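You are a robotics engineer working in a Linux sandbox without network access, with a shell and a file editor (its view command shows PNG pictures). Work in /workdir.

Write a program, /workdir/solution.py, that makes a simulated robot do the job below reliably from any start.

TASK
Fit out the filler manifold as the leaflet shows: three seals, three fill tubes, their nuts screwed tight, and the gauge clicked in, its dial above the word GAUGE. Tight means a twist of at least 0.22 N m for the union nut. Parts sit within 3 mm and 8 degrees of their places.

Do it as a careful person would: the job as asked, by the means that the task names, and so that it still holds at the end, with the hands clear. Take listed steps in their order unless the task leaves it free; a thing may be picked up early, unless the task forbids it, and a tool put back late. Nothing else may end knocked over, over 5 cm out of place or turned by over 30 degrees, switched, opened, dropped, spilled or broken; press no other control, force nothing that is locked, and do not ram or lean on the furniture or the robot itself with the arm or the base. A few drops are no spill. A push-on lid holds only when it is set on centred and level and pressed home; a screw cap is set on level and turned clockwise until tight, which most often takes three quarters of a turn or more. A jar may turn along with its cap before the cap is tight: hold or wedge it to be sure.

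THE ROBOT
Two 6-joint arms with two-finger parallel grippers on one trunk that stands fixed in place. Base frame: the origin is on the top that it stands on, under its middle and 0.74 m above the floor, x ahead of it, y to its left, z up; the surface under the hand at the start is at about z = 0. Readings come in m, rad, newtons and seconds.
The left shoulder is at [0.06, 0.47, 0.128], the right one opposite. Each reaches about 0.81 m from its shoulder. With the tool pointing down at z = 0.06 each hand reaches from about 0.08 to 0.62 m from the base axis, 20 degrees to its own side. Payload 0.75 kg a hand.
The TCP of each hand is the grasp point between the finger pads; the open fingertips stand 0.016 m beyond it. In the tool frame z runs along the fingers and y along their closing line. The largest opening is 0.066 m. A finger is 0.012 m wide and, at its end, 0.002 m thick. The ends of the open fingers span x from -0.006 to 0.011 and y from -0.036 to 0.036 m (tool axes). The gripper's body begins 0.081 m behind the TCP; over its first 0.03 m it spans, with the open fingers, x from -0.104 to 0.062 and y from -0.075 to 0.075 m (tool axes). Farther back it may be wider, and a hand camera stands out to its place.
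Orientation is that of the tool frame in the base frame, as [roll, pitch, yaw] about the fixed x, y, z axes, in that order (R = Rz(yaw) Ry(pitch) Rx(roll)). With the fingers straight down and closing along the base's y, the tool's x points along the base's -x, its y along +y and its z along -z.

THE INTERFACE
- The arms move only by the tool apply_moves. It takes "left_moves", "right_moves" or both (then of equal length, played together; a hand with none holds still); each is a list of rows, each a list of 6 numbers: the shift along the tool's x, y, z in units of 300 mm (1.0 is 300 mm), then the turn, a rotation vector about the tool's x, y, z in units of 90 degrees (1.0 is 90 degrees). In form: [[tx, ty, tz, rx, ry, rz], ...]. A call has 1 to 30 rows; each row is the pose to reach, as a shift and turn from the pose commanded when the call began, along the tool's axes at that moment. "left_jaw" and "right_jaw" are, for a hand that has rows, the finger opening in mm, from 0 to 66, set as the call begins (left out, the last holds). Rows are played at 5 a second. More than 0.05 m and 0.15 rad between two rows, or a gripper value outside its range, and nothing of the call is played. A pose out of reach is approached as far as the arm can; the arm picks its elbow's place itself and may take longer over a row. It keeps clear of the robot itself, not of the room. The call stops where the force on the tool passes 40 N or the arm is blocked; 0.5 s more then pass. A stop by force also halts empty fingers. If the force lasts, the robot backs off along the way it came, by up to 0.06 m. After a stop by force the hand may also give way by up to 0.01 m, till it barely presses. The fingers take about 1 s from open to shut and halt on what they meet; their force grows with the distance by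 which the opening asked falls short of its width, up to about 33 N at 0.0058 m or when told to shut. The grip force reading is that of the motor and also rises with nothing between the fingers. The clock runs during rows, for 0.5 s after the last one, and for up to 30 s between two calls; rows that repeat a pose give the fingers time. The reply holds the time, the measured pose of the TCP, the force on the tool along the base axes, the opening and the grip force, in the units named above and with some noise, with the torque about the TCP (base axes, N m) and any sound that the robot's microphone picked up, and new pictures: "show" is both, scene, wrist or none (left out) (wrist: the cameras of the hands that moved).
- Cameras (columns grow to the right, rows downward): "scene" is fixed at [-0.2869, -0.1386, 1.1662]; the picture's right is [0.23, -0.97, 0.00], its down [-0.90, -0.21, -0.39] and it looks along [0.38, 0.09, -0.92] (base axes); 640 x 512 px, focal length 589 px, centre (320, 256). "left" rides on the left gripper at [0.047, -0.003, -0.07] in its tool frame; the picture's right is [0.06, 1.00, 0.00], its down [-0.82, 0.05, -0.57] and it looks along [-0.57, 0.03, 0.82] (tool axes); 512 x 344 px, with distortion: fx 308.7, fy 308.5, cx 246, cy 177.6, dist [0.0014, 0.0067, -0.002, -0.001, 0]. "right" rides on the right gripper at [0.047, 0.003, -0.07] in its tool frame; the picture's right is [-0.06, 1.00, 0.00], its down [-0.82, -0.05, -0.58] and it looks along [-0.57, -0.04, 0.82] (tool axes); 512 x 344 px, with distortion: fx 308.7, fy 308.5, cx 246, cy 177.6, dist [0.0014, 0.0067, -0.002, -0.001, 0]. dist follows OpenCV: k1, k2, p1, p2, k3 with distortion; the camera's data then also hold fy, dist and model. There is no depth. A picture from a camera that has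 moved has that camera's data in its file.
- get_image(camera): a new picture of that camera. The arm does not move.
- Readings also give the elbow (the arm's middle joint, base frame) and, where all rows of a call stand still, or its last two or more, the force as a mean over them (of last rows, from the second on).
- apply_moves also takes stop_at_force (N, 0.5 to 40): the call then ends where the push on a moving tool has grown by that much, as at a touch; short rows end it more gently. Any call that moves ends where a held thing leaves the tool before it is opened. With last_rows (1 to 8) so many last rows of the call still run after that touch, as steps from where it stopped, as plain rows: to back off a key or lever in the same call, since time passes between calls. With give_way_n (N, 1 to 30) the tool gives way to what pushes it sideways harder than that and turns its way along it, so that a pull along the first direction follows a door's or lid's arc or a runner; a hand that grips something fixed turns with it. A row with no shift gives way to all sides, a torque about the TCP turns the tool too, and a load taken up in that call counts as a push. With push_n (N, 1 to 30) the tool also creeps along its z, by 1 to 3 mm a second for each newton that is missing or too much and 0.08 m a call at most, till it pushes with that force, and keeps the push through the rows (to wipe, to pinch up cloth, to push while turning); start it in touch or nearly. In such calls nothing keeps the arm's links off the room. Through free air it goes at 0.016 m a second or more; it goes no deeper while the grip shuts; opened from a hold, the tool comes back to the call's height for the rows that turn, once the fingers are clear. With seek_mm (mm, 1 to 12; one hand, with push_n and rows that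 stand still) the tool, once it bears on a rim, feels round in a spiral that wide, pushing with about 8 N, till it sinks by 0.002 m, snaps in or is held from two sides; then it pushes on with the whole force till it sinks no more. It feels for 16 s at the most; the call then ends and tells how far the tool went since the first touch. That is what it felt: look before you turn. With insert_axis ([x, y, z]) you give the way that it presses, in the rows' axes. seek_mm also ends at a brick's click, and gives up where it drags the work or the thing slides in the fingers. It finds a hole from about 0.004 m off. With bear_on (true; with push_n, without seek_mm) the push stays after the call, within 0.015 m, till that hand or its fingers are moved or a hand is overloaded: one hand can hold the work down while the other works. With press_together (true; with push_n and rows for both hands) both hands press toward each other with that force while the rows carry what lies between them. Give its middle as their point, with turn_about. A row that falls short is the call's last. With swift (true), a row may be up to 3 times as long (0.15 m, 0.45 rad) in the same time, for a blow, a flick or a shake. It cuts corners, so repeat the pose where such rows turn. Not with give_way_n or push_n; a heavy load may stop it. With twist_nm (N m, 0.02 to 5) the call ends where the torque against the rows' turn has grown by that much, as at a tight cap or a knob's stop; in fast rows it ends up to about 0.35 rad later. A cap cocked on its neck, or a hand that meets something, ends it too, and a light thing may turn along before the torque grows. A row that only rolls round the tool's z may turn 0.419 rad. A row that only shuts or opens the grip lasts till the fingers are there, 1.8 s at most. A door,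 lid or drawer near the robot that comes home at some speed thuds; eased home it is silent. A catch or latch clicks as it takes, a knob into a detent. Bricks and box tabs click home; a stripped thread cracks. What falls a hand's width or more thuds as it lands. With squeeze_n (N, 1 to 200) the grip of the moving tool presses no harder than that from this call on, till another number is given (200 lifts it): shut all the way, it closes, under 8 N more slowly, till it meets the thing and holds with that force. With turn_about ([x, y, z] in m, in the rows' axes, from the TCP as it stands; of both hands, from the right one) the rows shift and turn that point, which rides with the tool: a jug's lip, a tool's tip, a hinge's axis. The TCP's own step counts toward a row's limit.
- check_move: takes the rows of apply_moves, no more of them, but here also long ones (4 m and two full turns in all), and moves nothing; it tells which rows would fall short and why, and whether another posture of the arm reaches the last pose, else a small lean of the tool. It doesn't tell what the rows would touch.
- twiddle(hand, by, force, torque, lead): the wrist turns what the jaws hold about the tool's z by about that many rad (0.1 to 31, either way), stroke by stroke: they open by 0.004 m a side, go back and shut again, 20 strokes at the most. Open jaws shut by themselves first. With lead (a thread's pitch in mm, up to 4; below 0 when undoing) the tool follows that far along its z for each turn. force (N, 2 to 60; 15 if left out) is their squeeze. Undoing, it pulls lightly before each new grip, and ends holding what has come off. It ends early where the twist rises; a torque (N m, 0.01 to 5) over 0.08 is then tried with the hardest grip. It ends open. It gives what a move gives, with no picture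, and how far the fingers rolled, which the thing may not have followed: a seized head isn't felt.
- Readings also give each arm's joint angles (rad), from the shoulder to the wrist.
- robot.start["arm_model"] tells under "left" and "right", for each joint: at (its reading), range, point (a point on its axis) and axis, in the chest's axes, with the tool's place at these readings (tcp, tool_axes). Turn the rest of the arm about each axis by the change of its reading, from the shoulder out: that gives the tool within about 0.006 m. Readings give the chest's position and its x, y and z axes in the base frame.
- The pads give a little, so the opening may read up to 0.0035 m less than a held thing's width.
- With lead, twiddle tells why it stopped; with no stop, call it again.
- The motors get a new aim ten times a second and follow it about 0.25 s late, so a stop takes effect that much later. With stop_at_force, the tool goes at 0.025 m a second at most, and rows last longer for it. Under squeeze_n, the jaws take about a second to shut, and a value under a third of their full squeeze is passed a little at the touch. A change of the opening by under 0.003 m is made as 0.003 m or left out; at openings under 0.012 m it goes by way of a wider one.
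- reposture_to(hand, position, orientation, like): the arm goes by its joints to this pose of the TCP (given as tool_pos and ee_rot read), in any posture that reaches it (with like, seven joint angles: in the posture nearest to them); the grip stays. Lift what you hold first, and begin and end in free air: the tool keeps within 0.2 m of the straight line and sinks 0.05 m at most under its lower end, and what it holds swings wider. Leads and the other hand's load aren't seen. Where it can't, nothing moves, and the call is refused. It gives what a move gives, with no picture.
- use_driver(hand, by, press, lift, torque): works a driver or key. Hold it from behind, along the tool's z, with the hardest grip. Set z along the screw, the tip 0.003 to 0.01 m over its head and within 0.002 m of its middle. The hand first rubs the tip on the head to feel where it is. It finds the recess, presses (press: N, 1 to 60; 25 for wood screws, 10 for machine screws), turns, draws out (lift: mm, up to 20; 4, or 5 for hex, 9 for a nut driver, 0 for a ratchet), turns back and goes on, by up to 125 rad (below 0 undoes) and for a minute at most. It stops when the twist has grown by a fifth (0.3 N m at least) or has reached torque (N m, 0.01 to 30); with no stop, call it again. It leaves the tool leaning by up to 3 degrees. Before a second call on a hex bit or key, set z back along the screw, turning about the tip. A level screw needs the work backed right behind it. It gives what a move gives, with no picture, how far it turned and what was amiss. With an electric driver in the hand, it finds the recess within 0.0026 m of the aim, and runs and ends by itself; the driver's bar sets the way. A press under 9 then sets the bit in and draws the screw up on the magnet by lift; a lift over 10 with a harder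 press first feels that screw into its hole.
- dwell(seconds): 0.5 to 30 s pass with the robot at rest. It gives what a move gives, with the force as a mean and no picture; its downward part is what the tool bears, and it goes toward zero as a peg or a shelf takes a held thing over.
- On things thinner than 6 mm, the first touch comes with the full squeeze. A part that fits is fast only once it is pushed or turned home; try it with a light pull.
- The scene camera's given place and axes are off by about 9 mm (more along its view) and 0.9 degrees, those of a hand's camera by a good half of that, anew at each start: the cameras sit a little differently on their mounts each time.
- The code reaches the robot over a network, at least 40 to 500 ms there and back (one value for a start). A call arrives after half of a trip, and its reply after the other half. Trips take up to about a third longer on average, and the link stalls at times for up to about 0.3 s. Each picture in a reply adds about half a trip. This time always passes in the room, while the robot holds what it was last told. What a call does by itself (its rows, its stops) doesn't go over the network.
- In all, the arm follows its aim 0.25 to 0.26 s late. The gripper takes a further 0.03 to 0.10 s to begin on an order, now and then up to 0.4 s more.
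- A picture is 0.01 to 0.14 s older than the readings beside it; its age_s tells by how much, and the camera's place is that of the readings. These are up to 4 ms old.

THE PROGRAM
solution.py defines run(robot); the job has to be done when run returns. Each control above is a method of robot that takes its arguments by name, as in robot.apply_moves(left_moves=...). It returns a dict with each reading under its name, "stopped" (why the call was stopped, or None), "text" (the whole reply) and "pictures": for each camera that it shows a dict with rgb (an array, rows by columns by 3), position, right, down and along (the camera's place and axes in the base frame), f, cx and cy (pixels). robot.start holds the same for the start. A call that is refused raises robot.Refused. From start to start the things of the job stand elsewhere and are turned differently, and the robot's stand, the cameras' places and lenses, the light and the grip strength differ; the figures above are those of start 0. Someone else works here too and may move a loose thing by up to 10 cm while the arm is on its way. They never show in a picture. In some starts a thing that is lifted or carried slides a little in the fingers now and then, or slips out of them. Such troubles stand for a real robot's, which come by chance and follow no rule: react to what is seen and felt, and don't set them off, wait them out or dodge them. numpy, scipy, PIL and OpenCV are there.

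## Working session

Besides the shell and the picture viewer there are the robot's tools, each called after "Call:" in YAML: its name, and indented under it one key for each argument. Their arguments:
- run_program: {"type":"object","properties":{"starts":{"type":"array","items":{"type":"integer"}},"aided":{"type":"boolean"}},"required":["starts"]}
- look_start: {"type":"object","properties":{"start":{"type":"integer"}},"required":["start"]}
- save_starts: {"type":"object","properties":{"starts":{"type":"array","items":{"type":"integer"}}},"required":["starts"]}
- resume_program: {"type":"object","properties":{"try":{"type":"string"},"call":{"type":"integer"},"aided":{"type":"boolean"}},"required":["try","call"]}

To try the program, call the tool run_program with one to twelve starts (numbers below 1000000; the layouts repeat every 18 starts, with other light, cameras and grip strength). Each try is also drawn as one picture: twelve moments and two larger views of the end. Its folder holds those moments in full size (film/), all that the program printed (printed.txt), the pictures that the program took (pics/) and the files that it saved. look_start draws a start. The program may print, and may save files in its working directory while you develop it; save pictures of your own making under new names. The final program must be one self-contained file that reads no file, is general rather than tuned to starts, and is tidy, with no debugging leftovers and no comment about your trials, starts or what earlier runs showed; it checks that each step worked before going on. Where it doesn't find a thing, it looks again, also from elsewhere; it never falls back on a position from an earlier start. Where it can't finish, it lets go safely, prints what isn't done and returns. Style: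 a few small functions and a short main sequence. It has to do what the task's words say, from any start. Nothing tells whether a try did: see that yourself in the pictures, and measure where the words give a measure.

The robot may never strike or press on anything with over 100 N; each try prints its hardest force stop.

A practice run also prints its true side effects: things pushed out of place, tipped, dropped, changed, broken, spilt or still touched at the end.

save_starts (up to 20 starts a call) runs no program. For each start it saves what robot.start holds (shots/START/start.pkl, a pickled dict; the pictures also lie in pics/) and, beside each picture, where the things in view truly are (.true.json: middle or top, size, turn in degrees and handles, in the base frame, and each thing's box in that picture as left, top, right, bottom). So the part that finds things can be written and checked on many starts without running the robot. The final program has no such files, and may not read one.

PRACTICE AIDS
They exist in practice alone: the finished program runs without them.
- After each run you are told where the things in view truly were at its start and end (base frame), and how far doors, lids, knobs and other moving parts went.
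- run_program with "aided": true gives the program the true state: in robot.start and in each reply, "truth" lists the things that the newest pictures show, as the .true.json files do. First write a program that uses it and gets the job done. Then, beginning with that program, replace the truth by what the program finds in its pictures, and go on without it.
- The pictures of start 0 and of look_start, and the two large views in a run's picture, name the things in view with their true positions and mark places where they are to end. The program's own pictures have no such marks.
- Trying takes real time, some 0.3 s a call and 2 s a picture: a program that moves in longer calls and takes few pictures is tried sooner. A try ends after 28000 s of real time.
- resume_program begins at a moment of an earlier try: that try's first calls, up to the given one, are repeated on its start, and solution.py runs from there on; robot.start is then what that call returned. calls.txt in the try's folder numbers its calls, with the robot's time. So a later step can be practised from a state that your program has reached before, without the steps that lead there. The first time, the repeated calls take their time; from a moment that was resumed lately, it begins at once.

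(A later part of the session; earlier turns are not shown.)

```bash
cd /workdir; cat src/e_calib.py src/f_survey.py
```

```text
# ---------------------------------------------------------------- calibration

class Station:
    """What is known of the bench: the two arms, where the fixtures stand and where the parts lie."""

    def __init__(self, robot):
        self.left, self.right = self.arms = Arm(robot, 'left'), Arm(robot, 'right')
        self.manifold = self.rack = self.stand = self.lost = None
        self.busy, self.mishaps = self.left, []
        self.fixtures = [box((-2000, 2000), (-2000, 2000), (0, 245)), box((480, 900), (-2000, 2000), (0, 2000))]
        self.parts = []

    def other(self, arm):
        return self.left if arm is self.right else self.right

    def solids(self, arm, but=None, other_arm=True):
        parts = [solid for part in self.parts if part is not but for solid in part.solids()]
        return ROBOT_SOLIDS + self.fixtures + parts + (self.other(arm).solids() if other_arm else [])

    def go(self, arm, q, **options):
        arm.travel(q, self.solids(arm), **options)

    def look(self, arm, q, **options):
        self.go(arm, q, rest=2, show='wrist', **options)
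        return arm.view()

    def take_turn(self, arm):
        """Puts the other arm out of the way."""
        self.busy, idle = arm, self.other(arm)
        rest = idle.joints(pose((0.27, 0.47 * idle.side, 0.34), tool_axes(np.pi, -0.1)))
        if norm(idle.q - rest) > 0.3:
            self.go(idle, rest)


def viewpoints(arm, solids, targets, ranges, yaws, pitches, margin=0.025):
    """Reachable, free joint readings at which the hand camera has a target just beyond the fingertips."""
    choice = grid(np.arange(len(targets)), ranges, yaws, pitches)
    axes = tool_axes(choice[:, 2], choice[:, 3])
    sight = np.array([0, 0, 0.035]) - arm.eye[:3, 3]
    spot = arm.eye[:3, 3] + choice[:, 1:2] * sight / norm(sight)
    q = arm.joints(pose(np.array(targets)[choice[:, 0].astype(int)] - np.einsum('nij,nj->ni', axes, spot), axes))
    q = q[arm.slack(q) > 0.04]
    return q[arm.clearance(q, solids) > margin]


def calibrate_eye(arm):
    """Finds where the hand camera sits relative to the fingers, from their outlines at several openings."""
    sights = []
    for opening in (0.044, 0.022, OPEN):
        arm.hold(6, jaw=opening, show='wrist')
        edges = finger_edges(arm.width)
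        sights.append((View(arm.reply['pictures'][arm.name], arm.eye), lambda eye, edges=edges: edges))
    shifts = MM * grid(np.arange(-18, 19, 1.2), np.arange(-14, 15, 1.2), np.arange(-18, 19, 2.4))
    support = sum(edge_support(view, model(None), pose(), pose(shifts)) for view, model in sights)
    fingers, share, _ = fit_edges(sights, pose(shifts[np.argmax(support)]), [0.01] * 3 + [0.005] * 3, (6, 4, 2.5))
    note('eye', arm.name, share, to_twist(fingers) / MM)
    if share > 0.5:
        arm.eye = inv(fingers) @ arm.eye
    return share > 0.5


def solve_errors(station):
    """Fits both arms' errors and the manifold's place to all sightings of it."""
    count = len(ERROR_SPREAD)

    def residuals(x):
        parts = [x[3:]]
        for arm, errors in zip(station.arms, x[3:].reshape(2, count) * ERROR_SPREAD):
            if arm.sightings:
                q, seen, weight = map(np.array, zip(*arm.sightings))
                twist = to_twist(inv(true_pose(q, arm.side, errors) @ arm.eye @ seen) @ flat_pose(*x[:3]))
                parts.append(np.einsum('nij,nj->ni', weight, twist).ravel())
        return np.concatenate(parts)

    x = np.r_[to_twist(station.manifold)[[0, 1, 5]], *[arm.errors / ERROR_SPREAD for arm in station.arms]]
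    result = least_squares(residuals, x, loss='soft_l1', f_scale=3, x_scale='jac', max_nfev=25)
    station.manifold = flat_pose(*result.x[:3])
    station.left.errors, station.right.errors = result.x[3:].reshape(2, count) * ERROR_SPREAD
    note('solve', result.x[:3], 'rms', np.sqrt(np.mean(result.fun[2 * count:] ** 2)), abs(result.fun[2 * count:]).max())


def match_manifold(view, guess, span):
    """Fits the manifold to a picture in which it may lie up to span radians off its guess."""
    edges = manifold_edges(view.eye_in(guess))
    steps = np.arange(-span, span + 1e-6, 0.009)
    turns = view.camera @ pose(axes=rot(grid(steps, steps, steps[::2]))) @ inv(view.camera)
    start = turns[np.argmax(edge_support(view, edges[::3], guess, turns @ guess))] @ guess
    spread = [0.03] * 3 + [0.1] * 3
    T = fit_edges([(view, manifold_edges)], start, spread, (12, 8, 5))[0]
    across = edges[np.abs(edges[:, 4]) < 0.9]
    slides = T @ pose(np.outer(np.arange(-0.05, 0.05, MM), Y))
    T, share, covariance = fit_edges([(view, manifold_edges)], slides[np.argmax(edge_support(view, across, T, slides))], spread, (6, 4, 2.5))
    return T, min(share, 0.1 + fit_edges([(view, lambda eye: across)], T, [1e-6] * 6, [2.5])[1]), covariance


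def sight_manifold(station, arm, view):
    """Adds what this picture shows of the manifold to the calibration; says whether it showed it."""
    fits = []
    if station.manifold is not None:
        fits.append(match_manifold(view, station.manifold, 0.12 if len(arm.sightings) < 4 else 0.036))
    if not arm.sightings:
        guesses = search(view, MANIFOLD_MARKS, 0.004, np.arange(-180, 180, 3) * DEG, 0.6, 2)
        fits += [match_manifold(view, guess, 0.045) for guess in guesses]
    T, share, covariance = max(fits, key=lambda fit: fit[1], default=(None, 0, None))
    note('sight', arm.name, len(fits), share, None if T is None else to_twist(T) / MM)
    if share < 0.68 or np.sum(view.shows(apply(T, MANIFOLD_EDGES[:, :3]))) < 50:
        return False
    covariance = 4 * covariance + np.diag([0.25 * MM] * 3 + [0.06 * DEG] * 3) ** 2
    arm.sightings.append((arm.q, inv(view.camera) @ T, np.linalg.cholesky(inv(covariance)).T))
    arm.pictures.append(view.picture)
    if station.manifold is None:
        station.manifold = flat_pose(*to_twist(T)[[0, 1, 5]])
    solve_errors(station)
    return True


def find_manifold(station, arm):
    """Looks along the bench from above until the hand camera is calibrated and has seen the manifold."""
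    eye_known = False
    for x, y, yaw in ((0.17, 0.05, 60), (0.08, 0.05, 70), (0.25, 0.1, 50), (0.15, -0.05, 80), (0.15, 0.15, 40)):
        middle = (x, -0.03 + y * arm.side, 0.14) if station.manifold is None else station.manifold[:3, 3] + (x - 0.17, y * arm.side - 0.07, 0.14)
        options = viewpoints(arm, station.solids(arm), [middle], (0.33, 0.3), -arm.side * DEG * (yaw + np.array([0, 15, -15, 30, -30])), DEG * np.array([45, 35, 55]))
        if len(options):
            station.look(arm, options[0])
            eye_known = eye_known or calibrate_eye(arm)
            if eye_known and sight_manifold(station, arm, arm.view()):
                return
    raise Trouble(f'the {arm.name} hand camera did not find the manifold')


def error_slopes(arm, q):
    """How the tool's pose at q, in steps of what can be seen, changes with each of the arm's errors."""
    base = inv(arm.tool(q))
    slopes = [to_twist(base @ true_pose(q, arm.side, arm.errors + step)) / 0.01 for step in 0.01 * np.diag(ERROR_SPREAD)]
    return np.stack(slopes, -1) / np.repeat([0.3 * MM, 0.12 * DEG], 3)[:, None]


def calibrate(station, arm, wanted=11):
    """Views the manifold from the postures about which the arm's calibration is least sure."""
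    station.take_turn(arm)
    find_manifold(station, arm)
    tried = [arm.q]
    while len(arm.sightings) < wanted and len(tried) < 2 * wanted:
        floor = 235 if len(arm.sightings) < 4 else 180
        station.fixtures = placed(station.manifold, [box((-900, 900), (-900, 900), (0, floor)), box((170, 900), (-900, 900), (0, 270)), WALL])
        targets = apply(station.manifold, MM * grid([0], [-110, -40, 40], [137]))
        q = viewpoints(arm, station.solids(arm), targets, (0.17, 0.22, 0.3), np.arange(0, 360, 25) * DEG, np.array([-10, 5, 20, 40, 60]) * DEG)
        known = error_slopes(arm, np.array(tried)).reshape(-1, len(ERROR_SPREAD))
        slopes = error_slopes(arm, q)
        doubt = np.einsum('nij,jk,nik->n', slopes, inv(known.T @ known + np.eye(len(ERROR_SPREAD))), slopes)
        pull = 1.5 if len(arm.sightings) < 3 else 0.12
        best = q[np.argmax(np.log(doubt) - pull * norm(q - arm.q))]
        tried.append(best)
        with contextlib.suppress(Trouble):
            sight_manifold(station, arm, station.look(arm, best))
    if len(arm.sightings) < wanted - 3:
        raise Trouble(f'the {arm.name} arm could not be calibrated')


# ---------------------------------------------------------------- finding things

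NEEDED = ((SEAL, 3), (NUT, 3), (GAUGE, 1))


def find_fixture(model, views, known):
    """The pose of a fixture that agrees best with all the pictures together, or None."""
    views = [view.without(known) for view in views]
    guesses = np.array([T for view in views for T in search(view, model.marks, model.step, model.yaws, 0.62, 12)])
    if not len(guesses):
        return None
    scores, fits = np.array([view.agreement(model.marks, guesses).mean(-1) for view in views]), []
    votes = (np.maximum(scores - 0.5, 0) ** 4).sum(0)
    for _ in range(min(6, len(guesses))):
        best = np.argmax(votes)
        votes[norm(guesses[:, :3, 3] - guesses[best, :3, 3]) < 0.012] *= 0.1
        good = [(views[i], model.edges) for i in np.argsort(-scores[:, best])[:6] if scores[i, best] > 0.55]
        T, share, covariance = fit_edges(good, guesses[best], [0.012, 0.012, MM, 1e-4, 1e-4, 0.04], (8, 4, 2.5), wide=True)
        score = max(view.agreement(model.marks, T).mean() for view, _ in good)
        note('fixture', model.name, len(good), share, score, to_twist(T) / MM, np.sqrt(np.diag(covariance))[:2] / MM)
        if share > 0.7 and score > 0.6 and covariance[0, 0] + covariance[1, 1] < (3 * MM) ** 2:
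            fits.append((share * score, T))
    return max(fits, key=lambda fit: fit[0])[1] if fits else None


def find_parts(model, view, fixtures):
    """Poses of the parts of one kind that this picture shows lying on the bench."""
    found = []
    for guess in search(view, model.marks, model.step, model.yaws, 0.68, 6):
        if in_sight(view.camera[:3, 3], apply(guess, model.marks[2:4, :3]), fixtures).all():
            T, share, _ = fit_edges([(view, model.edges)], guess, model.spread, (5, 3, 2.5), wide=model is GAUGE)
            if share > 0.6 and view.agreement(model.marks, T).mean() > 0.68:
                found.append(T)
    return found


def note_parts(station, view):
    """Adds the loose parts that a picture shows and that are not known yet."""
    view = view.without([solid for part in station.parts if part.seat for solid in part.solids()])
    for model, _ in NEEDED:
        for T in find_parts(model, view, station.fixtures):
            if all(norm(part.pose[:3, 3] - T[:3, 3]) > 0.02 for part in station.parts):
                station.parts.append(Part(model, T))


def sweep(station, views, near=None, count=16):
    """Yields new views of the bench, each of what has been seen least so far."""
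    cells = apply(station.manifold, grid(np.arange(-0.27, 0.33, 0.025), np.arange(-0.55, 0.5, 0.025), [0.01]))
    hiding = placed(station.manifold, MANIFOLD_SOLIDS) + ROBOT_SOLIDS[1:]
    cells = cells[distance(cells, hiding) > 0.005]
    worth = np.ones(len(cells)) if near is None else 0.03 + np.exp(-(norm((cells - near)[:, :2]) / 0.12) ** 2)

    def seen(view):
        close = view.shows(cells) & (norm(cells - view.camera[:3, 3]) < 0.52)
        close[close] = in_sight(view.camera[:3, 3], cells[close], hiding)
        return close

    for _ in range(count):
        for view in views:
            worth[seen(view)] *= 0.3
        choices = []
        for arm in station.arms:
            targets = cells[RANDOM.choice(len(cells), 14, p=worth / worth.sum())]
            options = viewpoints(arm, station.solids(arm, other_arm=False), targets, (0.33, 0.42), FULL_TURN[::6], np.array([0, 25, 45]) * DEG)
            for q in RANDOM.permutation(options)[:40]:
                gain = worth @ seen(View(arm.pictures[0], arm.tool(q) @ arm.eye, finger_outlines(arm.eye, OPEN)))
                choices.append((gain / (1 + 0.12 * norm(q - arm.q)) * (1 if arm is station.busy else 0.75), arm, q))
        _, arm, q = max(choices, key=lambda choice: choice[0])
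        station.take_turn(arm)
        views = [station.look(arm, q, jaw=OPEN)]
        yield views[0]


def find_fixtures(station, views):
    """Finds the leaflet, the rack and the stand, and from then on plans round them."""
    found, known = {}, placed(station.manifold, MANIFOLD_SOLIDS + [WALL])
    for view in sweep(station, list(views)):
        views.append(view)
        for model in (LEAFLET, RACK, STAND):
            masked = known + ROBOT_SOLIDS[1:]
            if model.name not in found and search(view.without(masked), model.marks, model.step, model.yaws, 0.64, 1):
                T = find_fixture(model, views[-14:], masked)
                if T is not None:
                    found[model.name], known = T, known + placed(T, model.solids)
        note('survey', list(found))
        if len(found) == 3:
            station.fixtures, station.rack, station.stand = known, found[RACK.name], found[STAND.name]
            return
    raise Trouble('the leaflet, the tube rack or the gauge stand was not found')


def find_loose_parts(station, views=(), count=16):
    """Searches the bench until all loose parts are known, first where one was last lost."""
    def complete():
        return all(sum(part.model is model for part in station.parts) >= needed for model, needed in NEEDED)

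    for view in views:
        note_parts(station, view)
    for view in () if complete() else sweep(station, views, station.lost, count):
        note_parts(station, view)
        note('parts', [part.model.name for part in station.parts])
        if complete():
            break


def survey(station):
    views = [View(picture, arm.tool(q) @ arm.eye, finger_outlines(arm.eye, OPEN))
             for arm in station.arms for picture, (q, _, _) in zip(arm.pictures, arm.sightings)]
    find_fixtures(station, views)
    station.parts = [Part(TUBE, T, Seat(T @ SPINS, 0.045, 0.065, (RACK.edges, station.rack))) for T in station.rack @ pose(RACK_HOLES)]
    find_loose_parts(station, views)
```

```bash
cd /workdir; cat src/g_handle.py
```

```text
# ---------------------------------------------------------------- planning a carry

# How a part is held: grips (cost, tool pose in its frame), turns that leave it alike, its width and squeeze,
# the point that enters a seat first, and balls (mm) that cover it.
Hold = collections.namedtuple('Hold', 'grips spins width squeeze tip balls')
# Where a part goes: its poses there, how deep its tip goes in, how high the way in begins, and the fixture (edges, pose).
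Seat = collections.namedtuple('Seat', 'poses depth over landmark')

PAD = MM * np.array([2.5, 0, 12])
FINGER_END = MM * np.array([(-6, 0, 16), (8.7, 0, 16)])
SPINS = pose(axes=rot(FULL_TURN[::2, None] * Z))
GAP = 0.016
HOVER = 0.04


def raised(T, height):
    return pose(height * Z) @ T


def low_grip(pitch, lowest, yaw=0, pad=PAD):
    """The tool's pose on an upright round part: pads on its axis, fingertips down to the given height."""
    axes = tool_axes(yaw * DEG, pitch * DEG)
    return pose((lowest - ((FINGER_END - pad) @ axes[2]).min()) * Z - axes @ pad, axes)


def round_grips(pitches, lowest, extra_cost=0):
    return [(abs(pitch) / 60 + extra_cost, low_grip(pitch, lowest)) for pitch in pitches]


GAUGE_TIP = MM * np.array([54, 0, 12])
ON_ITS_PLUG = pose(axes=rot(Y * np.pi / 2)) @ pose(-GAUGE_TIP)
GAUGE_BALLS = [(0, 0, 12, 27), (32, 0, 12, 10), (48, 0, 12, 6)]

PITCHES = (0, 12, -12, 24, -24, 34, -34, -46)

SEAL_HOLD = Hold(round_grips(PITCHES, 3 * MM), SPINS, 0.024, 6, 0 * Z, [(0, 0, 5, 12)])
NUT_HOLD = Hold(round_grips(PITCHES, 4 * MM) + round_grips(PITCHES, 11 * MM, 0.3), SPINS, 0.04, 20, 0.02 * Z, [(0, 0, 15, 20)])
TUBE_HOLD = Hold(round_grips((0, 12, 45, 55, 65), 0.1425), SPINS, 0.012, 200, 0 * Z, [(0, 0, z, 7) for z in range(5, 140, 15)])
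LYING_GAUGE = Hold([(abs(pitch - 20) / 150 + abs(skew) / 80 + back / 600, low_grip(pitch, 3.5 * MM, skew + back + 180 * (pitch < 0), PAD - 7 * MM * Z))
                    for pitch in (17, 24, 11, 30, 36, 0, -20, -30, -38, -46) for skew in (0, 18, -18, 36, -36) for back in (0, 180)],
                   pose()[None], 0.05, 200, GAUGE_TIP, GAUGE_BALLS)
STANDING_GAUGE = Hold([(abs(pitch + 20) / 60, inv(ON_ITS_PLUG) @ pose(0.054 * Z, tool_axes(yaw * DEG, pitch * DEG)) @ pose(-PAD + 7 * MM * Z))
                       for pitch in (-20, -35, 0, 20) for yaw in (90, -90)], pose()[None], 0.024, 200, GAUGE_TIP, GAUGE_BALLS)


def merit(station, arm, tools, top, width, but):
    """How good each tool pose is for going straight up to a height and down: free of things and within reach."""
    worst = np.zeros(len(tools))
    table, *solids = station.solids(arm, but, other_arm=False)
    for height in (0, top, top / 2):
        q = arm.joints(raised(tools, height))
        body = (apply(raised(tools, height), HAND_BALLS[:, :3])[..., 2] - HAND_BALLS[:, 3]).min(-1)
        score = 2 * np.minimum(arm.slack(q) - 0.25, 0) + 1.5 * np.minimum(q[:, 2] - 0.95, 0)
        ok = (arm.slack(q) > 0.02) & np.isfinite(worst)
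        room = np.minimum(arm.clearance(q[ok], solids + placed(pose(-0.015 * Z), [table]), width, NO_BALLS), body[ok])
        score[ok] += np.where(room > 0.003, 60 * np.minimum(room - 0.015, 0), -np.inf)
        worst = np.where(ok, np.minimum(worst, score), -np.inf)
    for T in station.mishaps:
        worst -= 0.5 * np.exp(-(norm(turn_of(inv(T) @ tools)) / 0.4) ** 2) * (norm(tools[:, :2, 3] - T[:2, 3]) < 0.03)
    return worst


def rise_of(part):
    return max(part.seat.over if part.seat else 0, HOVER)


def carries(station, part, hold, sources, seat):
    """For each arm and grip, the merits of taking the part at each source pose to each pose of the seat."""
    width = min(hold.width + GAP, OPEN)
    for arm, (cost, grip) in itertools.product(station.arms, hold.grips):
        first = merit(station, arm, sources @ grip, rise_of(part), width, part)
        if np.isfinite(first.max()):
            second = merit(station, arm, seat.poses @ grip, max(seat.over, HOVER), width, part)
            way = norm(arm.joints(sources @ grip)[:, None] - arm.joints(seat.poses @ grip))
            yield arm, grip, first[:, None] + second - cost - 0.04 * way


def plan_carry(station, parts, hold, seat):
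    """The best choice of part, arm, grip and pose in the seat; the part's frame is spun to suit the grip."""
    best, plan = -np.inf, None
    for part in parts:
        for arm, grip, merits in carries(station, part, hold, part.pose @ hold.spins, seat):
            i, j = np.unravel_index(np.argmax(merits), merits.shape)
            if merits[i, j] > best:
                best, plan = merits[i, j], (part, arm, grip, part.pose @ hold.spins[i], seat.poses[j])
    if plan is None:
        return None
    part, arm, grip, part.pose, goal = plan
    note('plan', part.model.name, best, arm.name, 'pitch', np.arcsin((part.pose @ grip)[2, 0]) / DEG, arm.joints(part.pose @ grip), arm.joints(goal @ grip))
    return part, arm, grip, goal


def halfway_seat(station, part, hold, seat):
    """Free places on the bench from which the part could be taken to the seat."""
    spots = station.manifold @ flat_pose(*RANDOM.uniform([-0.16, -0.42, -np.pi], [0.18, 0.3, np.pi], (900, 3)).T)
    spots = spots[distance(spots[:, :3, 3] + 0.005 * Z, station.solids(station.left, part, False)[1:]) > 0.02 + hold.width]
    plain = hold._replace(grips=sorted(hold.grips, key=lambda grip: grip[0])[:5])
    merits = np.max([np.full(len(spots), -np.inf)] + [merits.max(1) for _, _, merits in carries(station, part, plain, spots, seat)], 0)
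    best = np.argsort(-merits)[:40]
    if not np.isfinite(merits[best[0]]):
        raise Trouble(f'no arm can bring the {part.model.name} to its place')
    spots = spots[best[merits[best] > merits[best[0]] - 0.5]]
    return Seat((spots[:, None] @ hold.spins[::3]).reshape(-1, 4, 4), 0, HOVER, None)


# ---------------------------------------------------------------- carrying

HOPS = np.vstack([0 * X, 0 * X, circle((0, 0, 0), 2.2, 5)[[0, 2, 4, 1, 3]]])


def look_again(station, part, hold, view):
    """Corrects a part's place from a close view, and gives how far it was off; a part that is gone is forgotten."""
    spread = [1.2 * MM, 2 * MM, 2 * MM, 0.15, 0.01, 0.01] if hold is STANDING_GAUGE else part.model.spread
    T, share, _ = fit_edges([(view, part.model.edges)], part.pose, spread, wide=True)
    agreed = 1 if part.seat else view.agreement(part.model.marks, T).mean()
    note('again', part.model.name, share, agreed, to_twist(inv(part.pose) @ T) / MM)
    if share < (0.35 if part.seat else 0.5) or agreed < 0.45:
        station.parts.remove(part)
        station.lost = part.pose[:3, 3]
        note_parts(station, view)
        raise Trouble(f'the {part.model.name} is not where it was')
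    moved, part.pose = norm(T[:3, 3] - part.pose[:3, 3]), T
    return moved


def holds(arm, hold):
    return -0.006 < arm.width - hold.width < 0.004


def drift(station, view, seat, held_solids=()):
    """How far from its known place the hand camera sees the seat."""
    if seat.landmark is None:
        return 0 * X
    edges, T = seat.landmark
    mouth = inv(T) @ pose(seat.poses[0, :3, 3] + seat.depth * Z)
    others = [solid for part in station.parts if norm(part.pose[:3, 3] - T[:3, 3]) > 5 * MM for solid in part.solids()]
    view = view.without(others + list(held_solids))
    seen, share, covariance = fit_edges([(view, edges)], T, [2 * MM, 2 * MM, 1.5 * MM, 0.01, 0.01, 0.01], (8, 4, 2.5), mouth)
    note('drift', share, (seen @ mouth - T @ mouth)[:3, 3] / MM, np.sqrt(np.diag(covariance))[:3] / MM)
    return (seen @ mouth - T @ mouth)[:3, 3] * (share > 0.45)


def sink(arm, put, tip, until, step=3.5 * MM):
    """Lowers the held part in short steps; says whether it got down to that height above its place."""
    stalls = 0
    while stalls < 2 and (height := arm.miss(put, tip)[2]) > until:
        arm.nudge(raised(put, height - step), tip, push=1)
        stalls = stalls + 1 if arm.miss(put, tip)[2] > height - step / 4 else 0
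        note('  sink', arm.miss(put, tip) / MM, arm.reply[arm.name + '_ft_force'])
    return stalls < 2


class Carry:
    """One arm's hold on one part; held is the part's pose in the tool's frame."""

    def __init__(self, station, arm, part, hold):
        self.station, self.arm, self.part, self.hold = station, arm, part, hold
        self.opening, self.held = min(hold.width + GAP, OPEN), None

    def take(self, grip):
        station, arm, part = self.station, self.arm, self.part
        station.take_turn(arm)
        for _ in range(3):
            view = station.look(arm, arm.joints(raised(part.pose @ grip, HOVER)), jaw=self.opening)
            if look_again(station, part, self.hold, view) < 0.006:
                break
        note_parts(station, view)
        if np.isinf(merit(station, arm, part.pose @ grip[None], rise_of(part), self.opening, part)[0]):
            raise Trouble(f'something is in the way of the {part.model.name}')
        arm.glide(raised(part.pose @ grip, 0.02), rest=2, show='wrist')
        look_again(station, part, self.hold, arm.view())
        arm.glide(raised(part.pose @ grip, 0.006))
        arm.settle(part.pose @ grip, PAD, 0.8 * MM, 5)
        arm.hold(8, jaw=0, squeeze_n=self.hold.squeeze)
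        note('shut', arm.width, arm.miss(part.pose @ grip, PAD) / MM)
        if not holds(arm, self.hold):
            arm.hold(6, jaw=self.opening)
            raise Trouble(f'the fingers missed the {part.model.name}')
        # The pads centre and square the part; only what lies in their plane stays as it was.
        off = to_twist(pose(-PAD) @ inv(arm.tool()) @ part.pose @ grip @ pose(PAD)) * [1, 0, 1, 0, 1, 0]
        self.held = pose(PAD) @ from_twist(off) @ pose(-PAD) @ inv(grip)
        station.parts.remove(part)

    def measure(self, edges):
        """The part's pose in the tool's frame as the newest picture shows it."""
        arm, held = self.arm, self.held
        if not holds(arm, self.hold):
            raise Trouble(f'the {self.part.model.name} slipped out')
        spread = [3 * MM, 0.7 * MM, 3 * MM, 0.015, 0.05, 0.015]
        fits = [fit_edges([(arm.view(), edges)], arm.tool() @ held, spread, (8, 4, 2.5), inv(held) @ pose(PAD), wide) for wide in (False, True)]
        T, share, _ = fits[int(fits[1][1] > fits[0][1] + 0.03)]
        note('in hand', [round(float(f[1]), 2) for f in fits], to_twist(pose(-PAD) @ inv(arm.tool()) @ T @ inv(held) @ pose(PAD)) / MM, 'w', arm.width, 'TRUE', true_in_hand(arm, self.part, inv(arm.tool()) @ T), keep(arm, self.part, held))
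        return inv(arm.tool()) @ T if share > 0.4 else held

    def sight_tip(self, over):
        """Measures a held tube beside its seat, where its far end shows against the bare bench."""
        station, arm = self.station, self.arm
        tools = pose(np.vstack([circle((0, 0, 0), radius, 12) for radius in (50, 70, 90, 120)])) @ over
        eyes, tips = (tools @ arm.eye)[:, None, :3, 3], (tools @ self.held)[:, None, :3, 3]
        behind = tips + (tips - eyes) * tips[..., 2:] / (eyes - tips)[..., 2:] * np.linspace(0, 1, 12)[:, None]
        q, solids = arm.joints(tools), station.solids(arm)
        bare = np.minimum(distance(behind, solids[1:]).min(1), 0.02)
        good = (arm.slack(q) > 0.03) & (arm.clearance(q, solids) > 0.012)
        station.look(arm, q[np.argmax(np.where(good, 100 * bare - norm(q - arm.joints(over)), -np.inf))])
        self.held = self.measure(whole_tube_edges)
        return self.measure(tube_edges)

    def aim(self, seat, goal):
        """Brings the part over the seat and measures both; gives the tool's pose at which it would be home."""
        station, arm, balls = self.station, self.arm, MM * np.array(self.hold.balls)
        for _ in range(3):
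            arm.load = np.c_[apply(self.held, balls[:, :3]), balls[:, 3]]
            before = self.sight_tip(raised(goal @ inv(self.held), seat.over)) if self.part.model is TUBE else self.held
            view = station.look(arm, arm.joints(raised(goal @ inv(self.held), seat.over)))
            now = self.measure(self.part.model.edges)
            if self.part.model is not TUBE:
                self.held = now
            slide = to_twist(pose(-PAD) @ now @ inv(before) @ pose(PAD))
            if norm(slide[:3]) < 2 * MM and norm(slide[3:]) < 2.5 * DEG:
                break
            self.held = now
        return pose(drift(station, view, seat, placed(arm.tool() @ self.held, self.part.model.solids))) @ goal @ inv(self.held)

    def set_in(self, seat, goal):
        """Lowers the part into the seat, trying round about where it lands on the rim; gives the tool's pose at home."""
        arm = self.arm
        for hop in HOPS:
            put = pose(hop) @ self.aim(seat, goal)
            tip = apply(self.held, self.hold.tip[None])[0]
            arm.glide(raised(put, seat.depth + 8 * MM))
            arm.settle(raised(put, seat.depth + 3.5 * MM), tip, 0.6 * MM, 6)
            if not seat.depth:
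                arm.nudge(raised(put, -2 * MM), tip, push=2)
                return put
            if sink(arm, put, tip, seat.depth - 8 * MM):
                break
            note('landed on the rim', hop / MM)
            arm.glide(raised(arm.tool(), 0.012))
        else:
            raise Trouble(f'the {self.part.model.name} did not go in')
        for height in np.arange(seat.depth - 0.02, 0.005, -0.02):
            arm.glide(raised(put, height), step=0.005, push=1)
            note('  down', arm.miss(put, tip) / MM, arm.reply[arm.name + '_ft_force'])
            if arm.miss(put, tip)[2] > height + 0.008:
                raise Trouble(f'the {self.part.model.name} stuck on its way in')
        sink(arm, put, tip, -1 * MM)
        note('down', arm.miss(put, tip) / MM)
        return put

    def let_go(self):
        self.station.parts.append(self.part)
        self.arm.load = NO_BALLS
        self.arm.hold(5, jaw=min(self.hold.width + GAP * 0.75, OPEN))
        self.arm.glide(raised(self.arm.tool(), HOVER - 0.005), rest=2, show='wrist')

    def put_back(self, height):
        """Draws the part up to a height and returns it to where it was taken."""
        self.arm.glide(raised(self.arm.tool(), max(height - (self.arm.tool() @ self.held)[2, 3], 0)), step=0.006)
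        self.set_in(self.part.seat or Seat(self.part.pose[None], 0, HOVER, None), self.part.pose)
        self.let_go()


def carry(station, parts, hold, seat, finish=None):
    """Takes one of the parts to the seat, and gives it and the arm, which ends just above it."""
    plan = plan_carry(station, parts, hold, seat)
    if plan is None:
        halfway = halfway_seat(station, parts[0], hold, seat)
        if plan_carry(station, parts, hold, halfway) is None:
            raise Trouble(f'no arm can take the {parts[0].model.name}')
        carry(station, parts, hold, halfway)[0].seat = None
        return carry(station, parts, hold, seat, finish)
    part, arm, grip, goal = plan
    job = Carry(station, arm, part, hold)
    job.take(grip)
    try:
        arm.glide(raised(arm.tool(), rise_of(part)))
        put = job.set_in(seat, goal)
        if finish:
            finish(arm, put)
    except Trouble as trouble:
        note('carry trouble', trouble, arm.width)
        station.lost = arm.tool()[:3, 3]
        station.mishaps.append(arm.tool())
        arm.hold(4, show='wrist')
        arm.view()
        if holds(arm, hold):
            job.put_back(max(part.pose[2, 3] + rise_of(part), goal[2, 3] + seat.over))
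        raise
    part.pose, part.seat = goal, seat
    job.let_go()
    return part, arm
```

```bash
cd /workdir; cat src/h_job.py; cat dev/full.py dev/hook.py dev/build.sh dev/n.sh dev/show.py dev/sub.py
```

```text
# ---------------------------------------------------------------- the job

def spare(station, model):
    """The parts of a kind that are not fitted yet; the bench is searched for any that have gone."""
    def known():
        return [part for part in station.parts if part.model is model and not part.fitted]

    find_loose_parts(station, count=4 if known() else 16)
    if not known():
        raise Trouble(f'no {model.name} was found')
    return known()


def port_seat(station, port, height, depth, over):
    return Seat(station.manifold @ pose(port + height * Z) @ SPINS, depth, over, (manifold_edges, station.manifold))


def seal_is_seated(station, arm, seal):
    """Measures the seal on its port from two sides."""
    views, goal = [arm.view()], seal.pose
    options = viewpoints(arm, station.solids(arm), [goal[:3, 3]], [0.14], FULL_TURN[::3], np.array([-15, 0, 15, 30]) * DEG, 0.015)
    across = np.abs(arm.tool(options)[:, :3, 1] @ arm.tool()[:3, 1])
    if len(options):
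        views.append(station.look(arm, options[np.argmin(3 * across + norm(options - arm.q))]))
    for view in views:
        view.camera = pose(-drift(station, view, seal.seat)) @ view.camera
    seal.pose, share, _ = fit_edges([(view, seal_top_edges) for view in views], goal, [3 * MM] * 3 + [0.15, 0.15, 1e-4], (10, 6, 4, 2.5), pose(5 * MM * Z))
    off = to_twist(pose(-5 * MM * Z) @ inv(goal) @ seal.pose @ pose(5 * MM * Z))
    note('seated?', share, off / MM, true_of(seal))
    return share > 0.5 and norm(off[:2]) < 1.8 * MM and off[2] < 1.2 * MM and norm(off[3:5]) < 6 * DEG


def fit_seal(station, port):
    seat = port_seat(station, port, -2 * MM, 0, 0.022)
    seals = spare(station, SEAL)
    seal, arm = carry(station, [seal for seal in seals if seal.seat] or seals, SEAL_HOLD, seat)
    seal.fitted = seal_is_seated(station, arm, seal)
    if not seal.fitted:
        seal.pose = pose(seal.pose[:3, 3])
        raise Trouble('the seal did not sit in its recess')


def fit_tube(station, port):
    seat = port_seat(station, port, -0.1265, 0.1345, 0.147)._replace(landmark=(seal_top_edges, station.manifold @ pose(port - 2 * MM * Z)))
    tube, arm = carry(station, spare(station, TUBE), TUBE_HOLD, seat)
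    T, share, _ = fit_edges([(arm.view(), tube_edges)], tube.pose, [2 * MM] * 3 + [1e-4] * 3, wide=True)
    note('tube home?', share, to_twist(inv(tube.pose) @ T) / MM, true_of(tube))
    tube.fitted = True


def fit_nut(station, port):
    nut, arm = carry(station, spare(station, NUT), NUT_HOLD, port_seat(station, port, -1 * MM, 0.02, 0.055))
    nut.fitted = True


def twist(arm, by):
    """Rolls the wrist clockwise, seen from above; gives the torque that it then holds."""
    rows = int(abs(by) / 0.38) + 1
    arm.send(arm.aim + np.outer(np.r_[np.arange(1, rows + 1) / rows, 1], [0, 0, 0, 0, 0, -arm.side * by]))
    return abs(arm.reply[arm.name + '_wrist_torque'][2])


def stroke(arm, grip, squeeze, limit, stride):
    """Grips the nut and turns it to the wrist's end or to a torque; gives the turn and the torque, with open jaws."""
    arm.settle(grip, PAD * Z, 0.8 * MM, 5)
    arm.hold(7, jaw=0, squeeze_n=squeeze)
    if not holds(arm, NUT_HOLD):
        raise Trouble('the fingers missed the nut')
    arm.nudge(raised(arm.tool(), -MM), PAD * Z, push=2)
    first, torque, log = arm.q[5], 0, []
    while torque < limit and (left := 2.75 + arm.q[5] * arm.side) > 0.3 and len(log) < 16:
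        torque = twist(arm, min(stride if torque < 0.15 else stride / 2.5, left))
        log.append((torque, round(norm(arm.miss(grip, PAD * Z)[:2]) / MM, 1)))
    arm.send(np.r_[arm.aim[:5], arm.q[5]][None])
    arm.hold(4, jaw=0.054)
    note('stroke', abs(arm.q[5] - first), log)
    return abs(arm.q[5] - first), torque


def tighten_nut(station, port):
    """Runs the nut down with a light grip that slips at the stop, then tightens it with a firm one."""
    nut = min((part for part in station.parts if part.model is NUT), key=lambda part: norm(part.pose[:3, 3] - apply(station.manifold, port[None])))
    tools = nut.pose @ SPINS @ low_grip(0, 4 * MM, pad=PAD * [0.3, 0, 1])
    arm = max(station.arms, key=lambda arm: np.median(merit(station, arm, tools, HOVER, 0.054, nut)))
    grip = tools[np.argmin(np.abs(arm.joints(tools)[:, 5] - 2.65 * arm.side))]
    station.take_turn(arm)
    view = station.look(arm, arm.joints(raised(grip, HOVER)), jaw=0.054)
    grip = pose(drift(station, view, nut.seat)) @ grip
    arm.glide(raised(grip, 0.008))
    turned, snug = 0, False
    for _ in range(10):
        turn, torque = stroke(arm, raised(grip, -min(turned / np.pi, 6) * MM), *((200, 0.42, 0.09) if snug else (18, 0.2, 1.3)))
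        turned += turn
        if snug and torque >= 0.42:
            break
        snug = torque >= 0.2
        for _ in range(2):
            twist(arm, -turn / 2)
    else:
        raise Trouble('the nut did not get tight')
    note('tight', turned / 2 / np.pi, torque)
    arm.glide(raised(arm.tool(), HOVER + 0.01), rest=2, show='wrist')
    arm.view()


def click_in(arm, put):
    """Presses the plug home, harder each time; without a sound of the catch, a light pull has to show that it holds."""
    for force in (10, 16, 22, 28, 34, 0):
        if 'snap' in arm.heard or 'click' in arm.heard:
            return arm.nudge(arm.tool(), PAD, push=0)
        arm.nudge(arm.tool(), PAD, push=force, rest=3)
        note('press', force, arm.miss(put, PAD) / MM, arm.reply[arm.name + '_ft_force'])
    low = arm.tool()
    for _ in range(2):
        arm.nudge(raised(arm.tool(), 2.5 * MM), PAD, push=0)
    if arm.miss(low, PAD)[2] > 2 * MM or arm.miss(put, PAD)[2] > 3 * MM:
        raise Trouble('the gauge did not click in')


def stand_seat(station):
    """Looks at the gauge's stand from close by."""
    arm = station.right
    options = viewpoints(arm, station.solids(arm), [station.stand[:3, 3]], (0.2, 0.25), FULL_TURN[::6], np.array([0, 15, 30]) * DEG)
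    station.take_turn(arm)
    view = station.look(arm, options[np.argmin(norm(options - arm.q))], jaw=OPEN)
    T, share, _ = fit_edges([(view, STAND.edges)], station.stand, [3 * MM, 3 * MM, MM, 1e-3, 1e-3, 0.05], wide=True)
    note('stand', share, to_twist(inv(station.stand) @ T) / MM)
    station.stand = T if share > 0.5 else station.stand
    return Seat(station.stand @ pose(15.6 * MM * Z) @ SPINS @ ON_ITS_PLUG, 0.015, HOVER, None)


def fit_gauge(station):
    """Stands the gauge up in its stand, takes it again from above and clicks it in with its dial to the front."""
    gauges = spare(station, GAUGE)
    if gauges[0].seat is None:
        gauges = [carry(station, gauges, LYING_GAUGE, stand_seat(station))[0]]
        checkpoint(station, 'stood')
    socket = Seat((station.manifold @ pose(SOCKET - 0.0135 * Z) @ ON_ITS_PLUG)[None], 0.0135, HOVER, (manifold_edges, station.manifold))
    station.left.heard = station.right.heard = ''
    gauge, arm = carry(station, gauges, STANDING_GAUGE, socket, click_in)
    gauge.fitted = True


def back_off(station):
    """Frees the busy hand and lifts it clear."""
    arm = station.busy
    station.mishaps.append(arm.tool())
    arm.load = NO_BALLS
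    with contextlib.suppress(Trouble):
        arm.hold(5, jaw=min(arm.width + GAP / 2, OPEN))
        arm.glide(raised(arm.tool(), 0.03 * (arm.tool()[2, 3] < 0.3)))


def attempt(station, step, *details):
    for tries_left in range(5, -1, -1):
        try:
            return step(station, *details)
        except Trouble as trouble:
            note('TROUBLE', step.__name__, trouble)
            back_off(station)
            if not tries_left:
                raise


def get_ready(station):
    for arm in station.arms:
        calibrate(station, arm)
    survey(station)


STEPS = [('finding the manifold and the parts', get_ready),
         *[(f'the seal of head {k + 1}', fit_seal, PORTS[k]) for k in (0, 2, 1)],
         *[(f'the tube of head {k + 1}', fit_tube, PORTS[k]) for k in (2, 1, 0)],
         *[(f'{what} the nut of head {k + 1}', step, PORTS[k]) for k in (0, 2, 1) for what, step in (('setting', fit_nut), ('tightening', tighten_nut))],
         ('the gauge', fit_gauge)]


@harness
def run(robot):
    station, first = Station(robot), 0
    if RESUME:
        station, first = restore(robot, RESUME[0]), RESUME[1]
    for k, (name, step, *details) in list(enumerate(STEPS))[first:]:
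        note('=====', name)
        try:
            attempt(station, step, *details)
        except Trouble as trouble:
            print('Not done:', name, trouble)
            break
        checkpoint(station, 's%d' % (k + 1))
    for arm in station.arms:
        station.take_turn(arm)
# ---- development harness
import pickle, sys, time, os, traceback
np.set_printoptions(precision=3, suppress=True, linewidth=200)
_log = open('notes.txt', 'w') if __name__ != 'lib' else sys.stdout
ROBOT = [None]
def note(*a):
    a = [round(float(x), 4) if isinstance(x, (float, np.floating)) else x for x in a]
    print('[%s]' % (ROBOT[0].n if ROBOT[0] else ''), *a, file=_log, flush=True)
class Proxy:
    def __init__(s, robot, n=0):
        s.robot, s.n, s.start, s.Refused = robot, n, robot.start, robot.Refused
    def __getattr__(s, name):
        if name.startswith('__'): raise AttributeError(name)
        def call(**kw):
            r = getattr(s.robot, name)(**kw); s.n += 1
            if r.get('truth'): s.truth = r['truth']
            extra = [l for l in r['text'].split('\n') if not l.startswith(('t:', 'left', 'right', 'chest', 'stops so far'))]
            if extra or r['stopped']: note(name, 'TEXT', extra, r['stopped'])
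            with open('calls.pkl', 'ab') as f: pickle.dump((s.n, name, kw, r), f)
            return r
        return call
VIEWS = []
_view = Arm.view
def _logged_view(self):
    v = _view(self)
    with open('views.pkl', 'ab') as f: pickle.dump((ROBOT[0].n, self.name, v.picture, self.q, self.width, self.eye, self.errors, v.camera), f)
    return v
Arm.view = _logged_view
def freeze(x):
    if isinstance(x, Model): return {'__model': x.name}
    if isinstance(x, Seat): return {'__seat': freeze(list(x))}
    if callable(x): return {'__edges': [manifold_edges, RACK.edges, STAND.edges, seal_top_edges].index(x)}
    if isinstance(x, (list, tuple)): return type(x)(freeze(y) for y in x)
    if type(x).__name__ in ('Arm', 'Station', 'Part'): return {'__cls': type(x).__name__, **{k: freeze(v) for k, v in vars(x).items() if k not in ('robot', 'reply', 'left', 'right', 'busy')}}
    return x
def thaw(x, robot):
    if isinstance(x, dict) and '__model' in x: return [m for m in (SEAL, NUT, TUBE, GAUGE) if m.name == x['__model']][0]
    if isinstance(x, dict) and '__seat' in x: return Seat(*thaw(x['__seat'], robot))
    if isinstance(x, dict) and '__edges' in x: return [manifold_edges, RACK.edges, STAND.edges, seal_top_edges][x['__edges']]
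    if isinstance(x, (list, tuple)): return type(x)(thaw(y, robot) for y in x)
    if isinstance(x, dict) and '__cls' in x:
        o = object.__new__(globals()[x['__cls']]); vars(o).update({k: thaw(v, robot) for k, v in x.items() if k != '__cls'})
        if x['__cls'] == 'Arm': o.robot = robot; o.reply = robot.start if robot else None; vars(o).pop('lag', 0); o.heard = ''; '011' in CK[0] and o.forget_aim()
        if x['__cls'] == 'Station': o.left, o.right = o.arms; vars(o).setdefault('lost', None); vars(o).setdefault('mishaps', []); o.busy = o.left
        if x['__cls'] == 'Part': vars(o).setdefault('seat', None)
        return o
    return x
def checkpoint(station, name):
    pickle.dump((ROBOT[0].n, freeze(station)), open(name + '.ck', 'wb')); note('CHECKPOINT', name)
CK = ['']
def restore(robot, path):
    CK[0] = path
    n, s = pickle.load(open(path, 'rb'))
    if robot: robot.n = n
    return thaw(s, robot)
def harness(main):
    def run(robot):
        ROBOT[0] = robot = Proxy(robot); t = time.time()
        try: main(robot)
        except Exception: note(traceback.format_exc()); print(traceback.format_exc()[-160:])
        note('real', time.time() - t, 'cpu', time.process_time())
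    return run

TRUE_NAME = {'seal': 'tube seal', 'nut': 'union nut', 'tube': 'fill tube', 'gauge': 'pressure gauge'}
CENTRE = {'seal': (0, 0, .005), 'nut': (0, 0, .012), 'tube': (0, 0, .0825), 'gauge': (.0145, 0, .012)}
OFFSET = [np.zeros(3)]
def nearest_truth(model, T):
    c = apply(T, np.array([CENTRE[model.name]]))[0]
    ts = [t for t in getattr(ROBOT[0], 'truth', []) if t['name'] == TRUE_NAME[model.name]]
    return (min(ts, key=lambda t: norm(t['centre'] - c)), c) if ts else (None, c)
_look_again = look_again
def look_again(station, part, hold, view):
    moved = _look_again(station, part, hold, view)
    t, c = nearest_truth(part.model, part.pose)
    if t: OFFSET[0] = c - t['centre']
    return moved
def true_in_hand(arm, part, held):
    t, c = nearest_truth(part.model, arm.tool() @ held)
    return t and ((arm.tool()[:3, :3].T @ (t['centre'] + OFFSET[0] - c) / MM).round(1), t['tilt'])
def keep(arm, part, held):
    with open('held.pkl', 'ab') as f: pickle.dump((ROBOT[0].n, part.model.name, held), f)
    return ''
def true_of(part):
    t, c = nearest_truth(part.model, part.pose)
    return t and (t['centre'], t['tilt'], t['yaw'])
#!/bin/bash
# build.sh NAME [RUN STEP]
cd /workdir; cat src/*.py dev/hook.py > dev/lib.py; cat dev/lib.py dev/exp.py dev/$1.py > solution.py
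if [ -n "$2" ]; then echo "RESUME = ('../$2/s$3.ck', $3)" >> solution.py; grep -h "CHECKPOINT s$3\$" runs/$2/notes.txt; else echo "RESUME = None" >> solution.py; fi
python3 -m py_compile solution.py && wc -l solution.py
python3 dev/names.py
#!/bin/bash
# compact notes: n.sh RUN [exclude regex]
grep -v -E "${2:-XXXX}" runs/$1*/notes.txt -h | sed -E 's/([0-9]\.[0-9][0-9])[0-9]+/\1/g; s/ +/ /g; s/array//g; s/np.float64//g' | cut -c1-${3:-200}
import sys; sys.path.insert(0,'dev')
from lib import *
from mont import mont
def overlay(view, sets, scale=1, text='', crop=None):
    im=cv2.resize(view.picture['rgb'][:,:,::-1],None,fx=scale,fy=scale,interpolation=cv2.INTER_CUBIC)
    for P,col in sets:
        for u in (view.pixels(P) if P.shape[-1]==3 else P):
            if np.all(np.abs(u)<3000): cv2.circle(im,tuple(np.round(((u+.5)*scale-.5)*16).astype(int)),14,col,-1,cv2.LINE_AA,4)
    if crop is not None:
        c,h=crop; u=np.int32(view.pixels(np.array(c))*scale); h=int(h*scale); im=np.pad(im,((h,h),(h,h),(0,0))); u=np.clip(u,0,np.array(im.shape[1::-1])-2*h); im=im[u[1]:u[1]+2*h,u[0]:u[0]+2*h]
    im=im[::-1,::-1].copy(); cv2.putText(im,str(text),(5,15),0,0.5,(0,255,255),1); return im
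def stream(f):
    out=[]
    with open(f,'rb') as h:
        while True:
            try: out.append(pickle.load(h))
            except EOFError: return out
def views(run):
    V={}
    for n,name,pic,q,w,eye,err,cam in stream(run+'/views.pkl'):
        v=View(pic,cam,finger_outlines(eye,w)); v.name,v.q,v.w,v.eye,v.err,v.n=name,q,w,eye,err,n; V[n]=v
    return V
R_,G_,B_,Y_=(0,0,255),(0,255,0),(255,100,0),(0,255,255)
def sub(f,a,b,n=1):
    s=open('/workdir/src/'+f).read(); assert s.count(a)>=1,(f,a); assert n!=1 or s.count(a)==1,(f,a,s.count(a)); open('/workdir/src/'+f,'w').write(s.replace(a,b))
def cut(f,a,b,new):
    """replace from the text a up to (not including) the text b"""
    s=open('/workdir/src/'+f).read(); assert s.count(a)==1,(f,a,s.count(a)); i=s.index(a); j=len(s) if b is None else s.index(b,i+1); open('/workdir/src/'+f,'w').write(s[:i]+new+s[j:])
```

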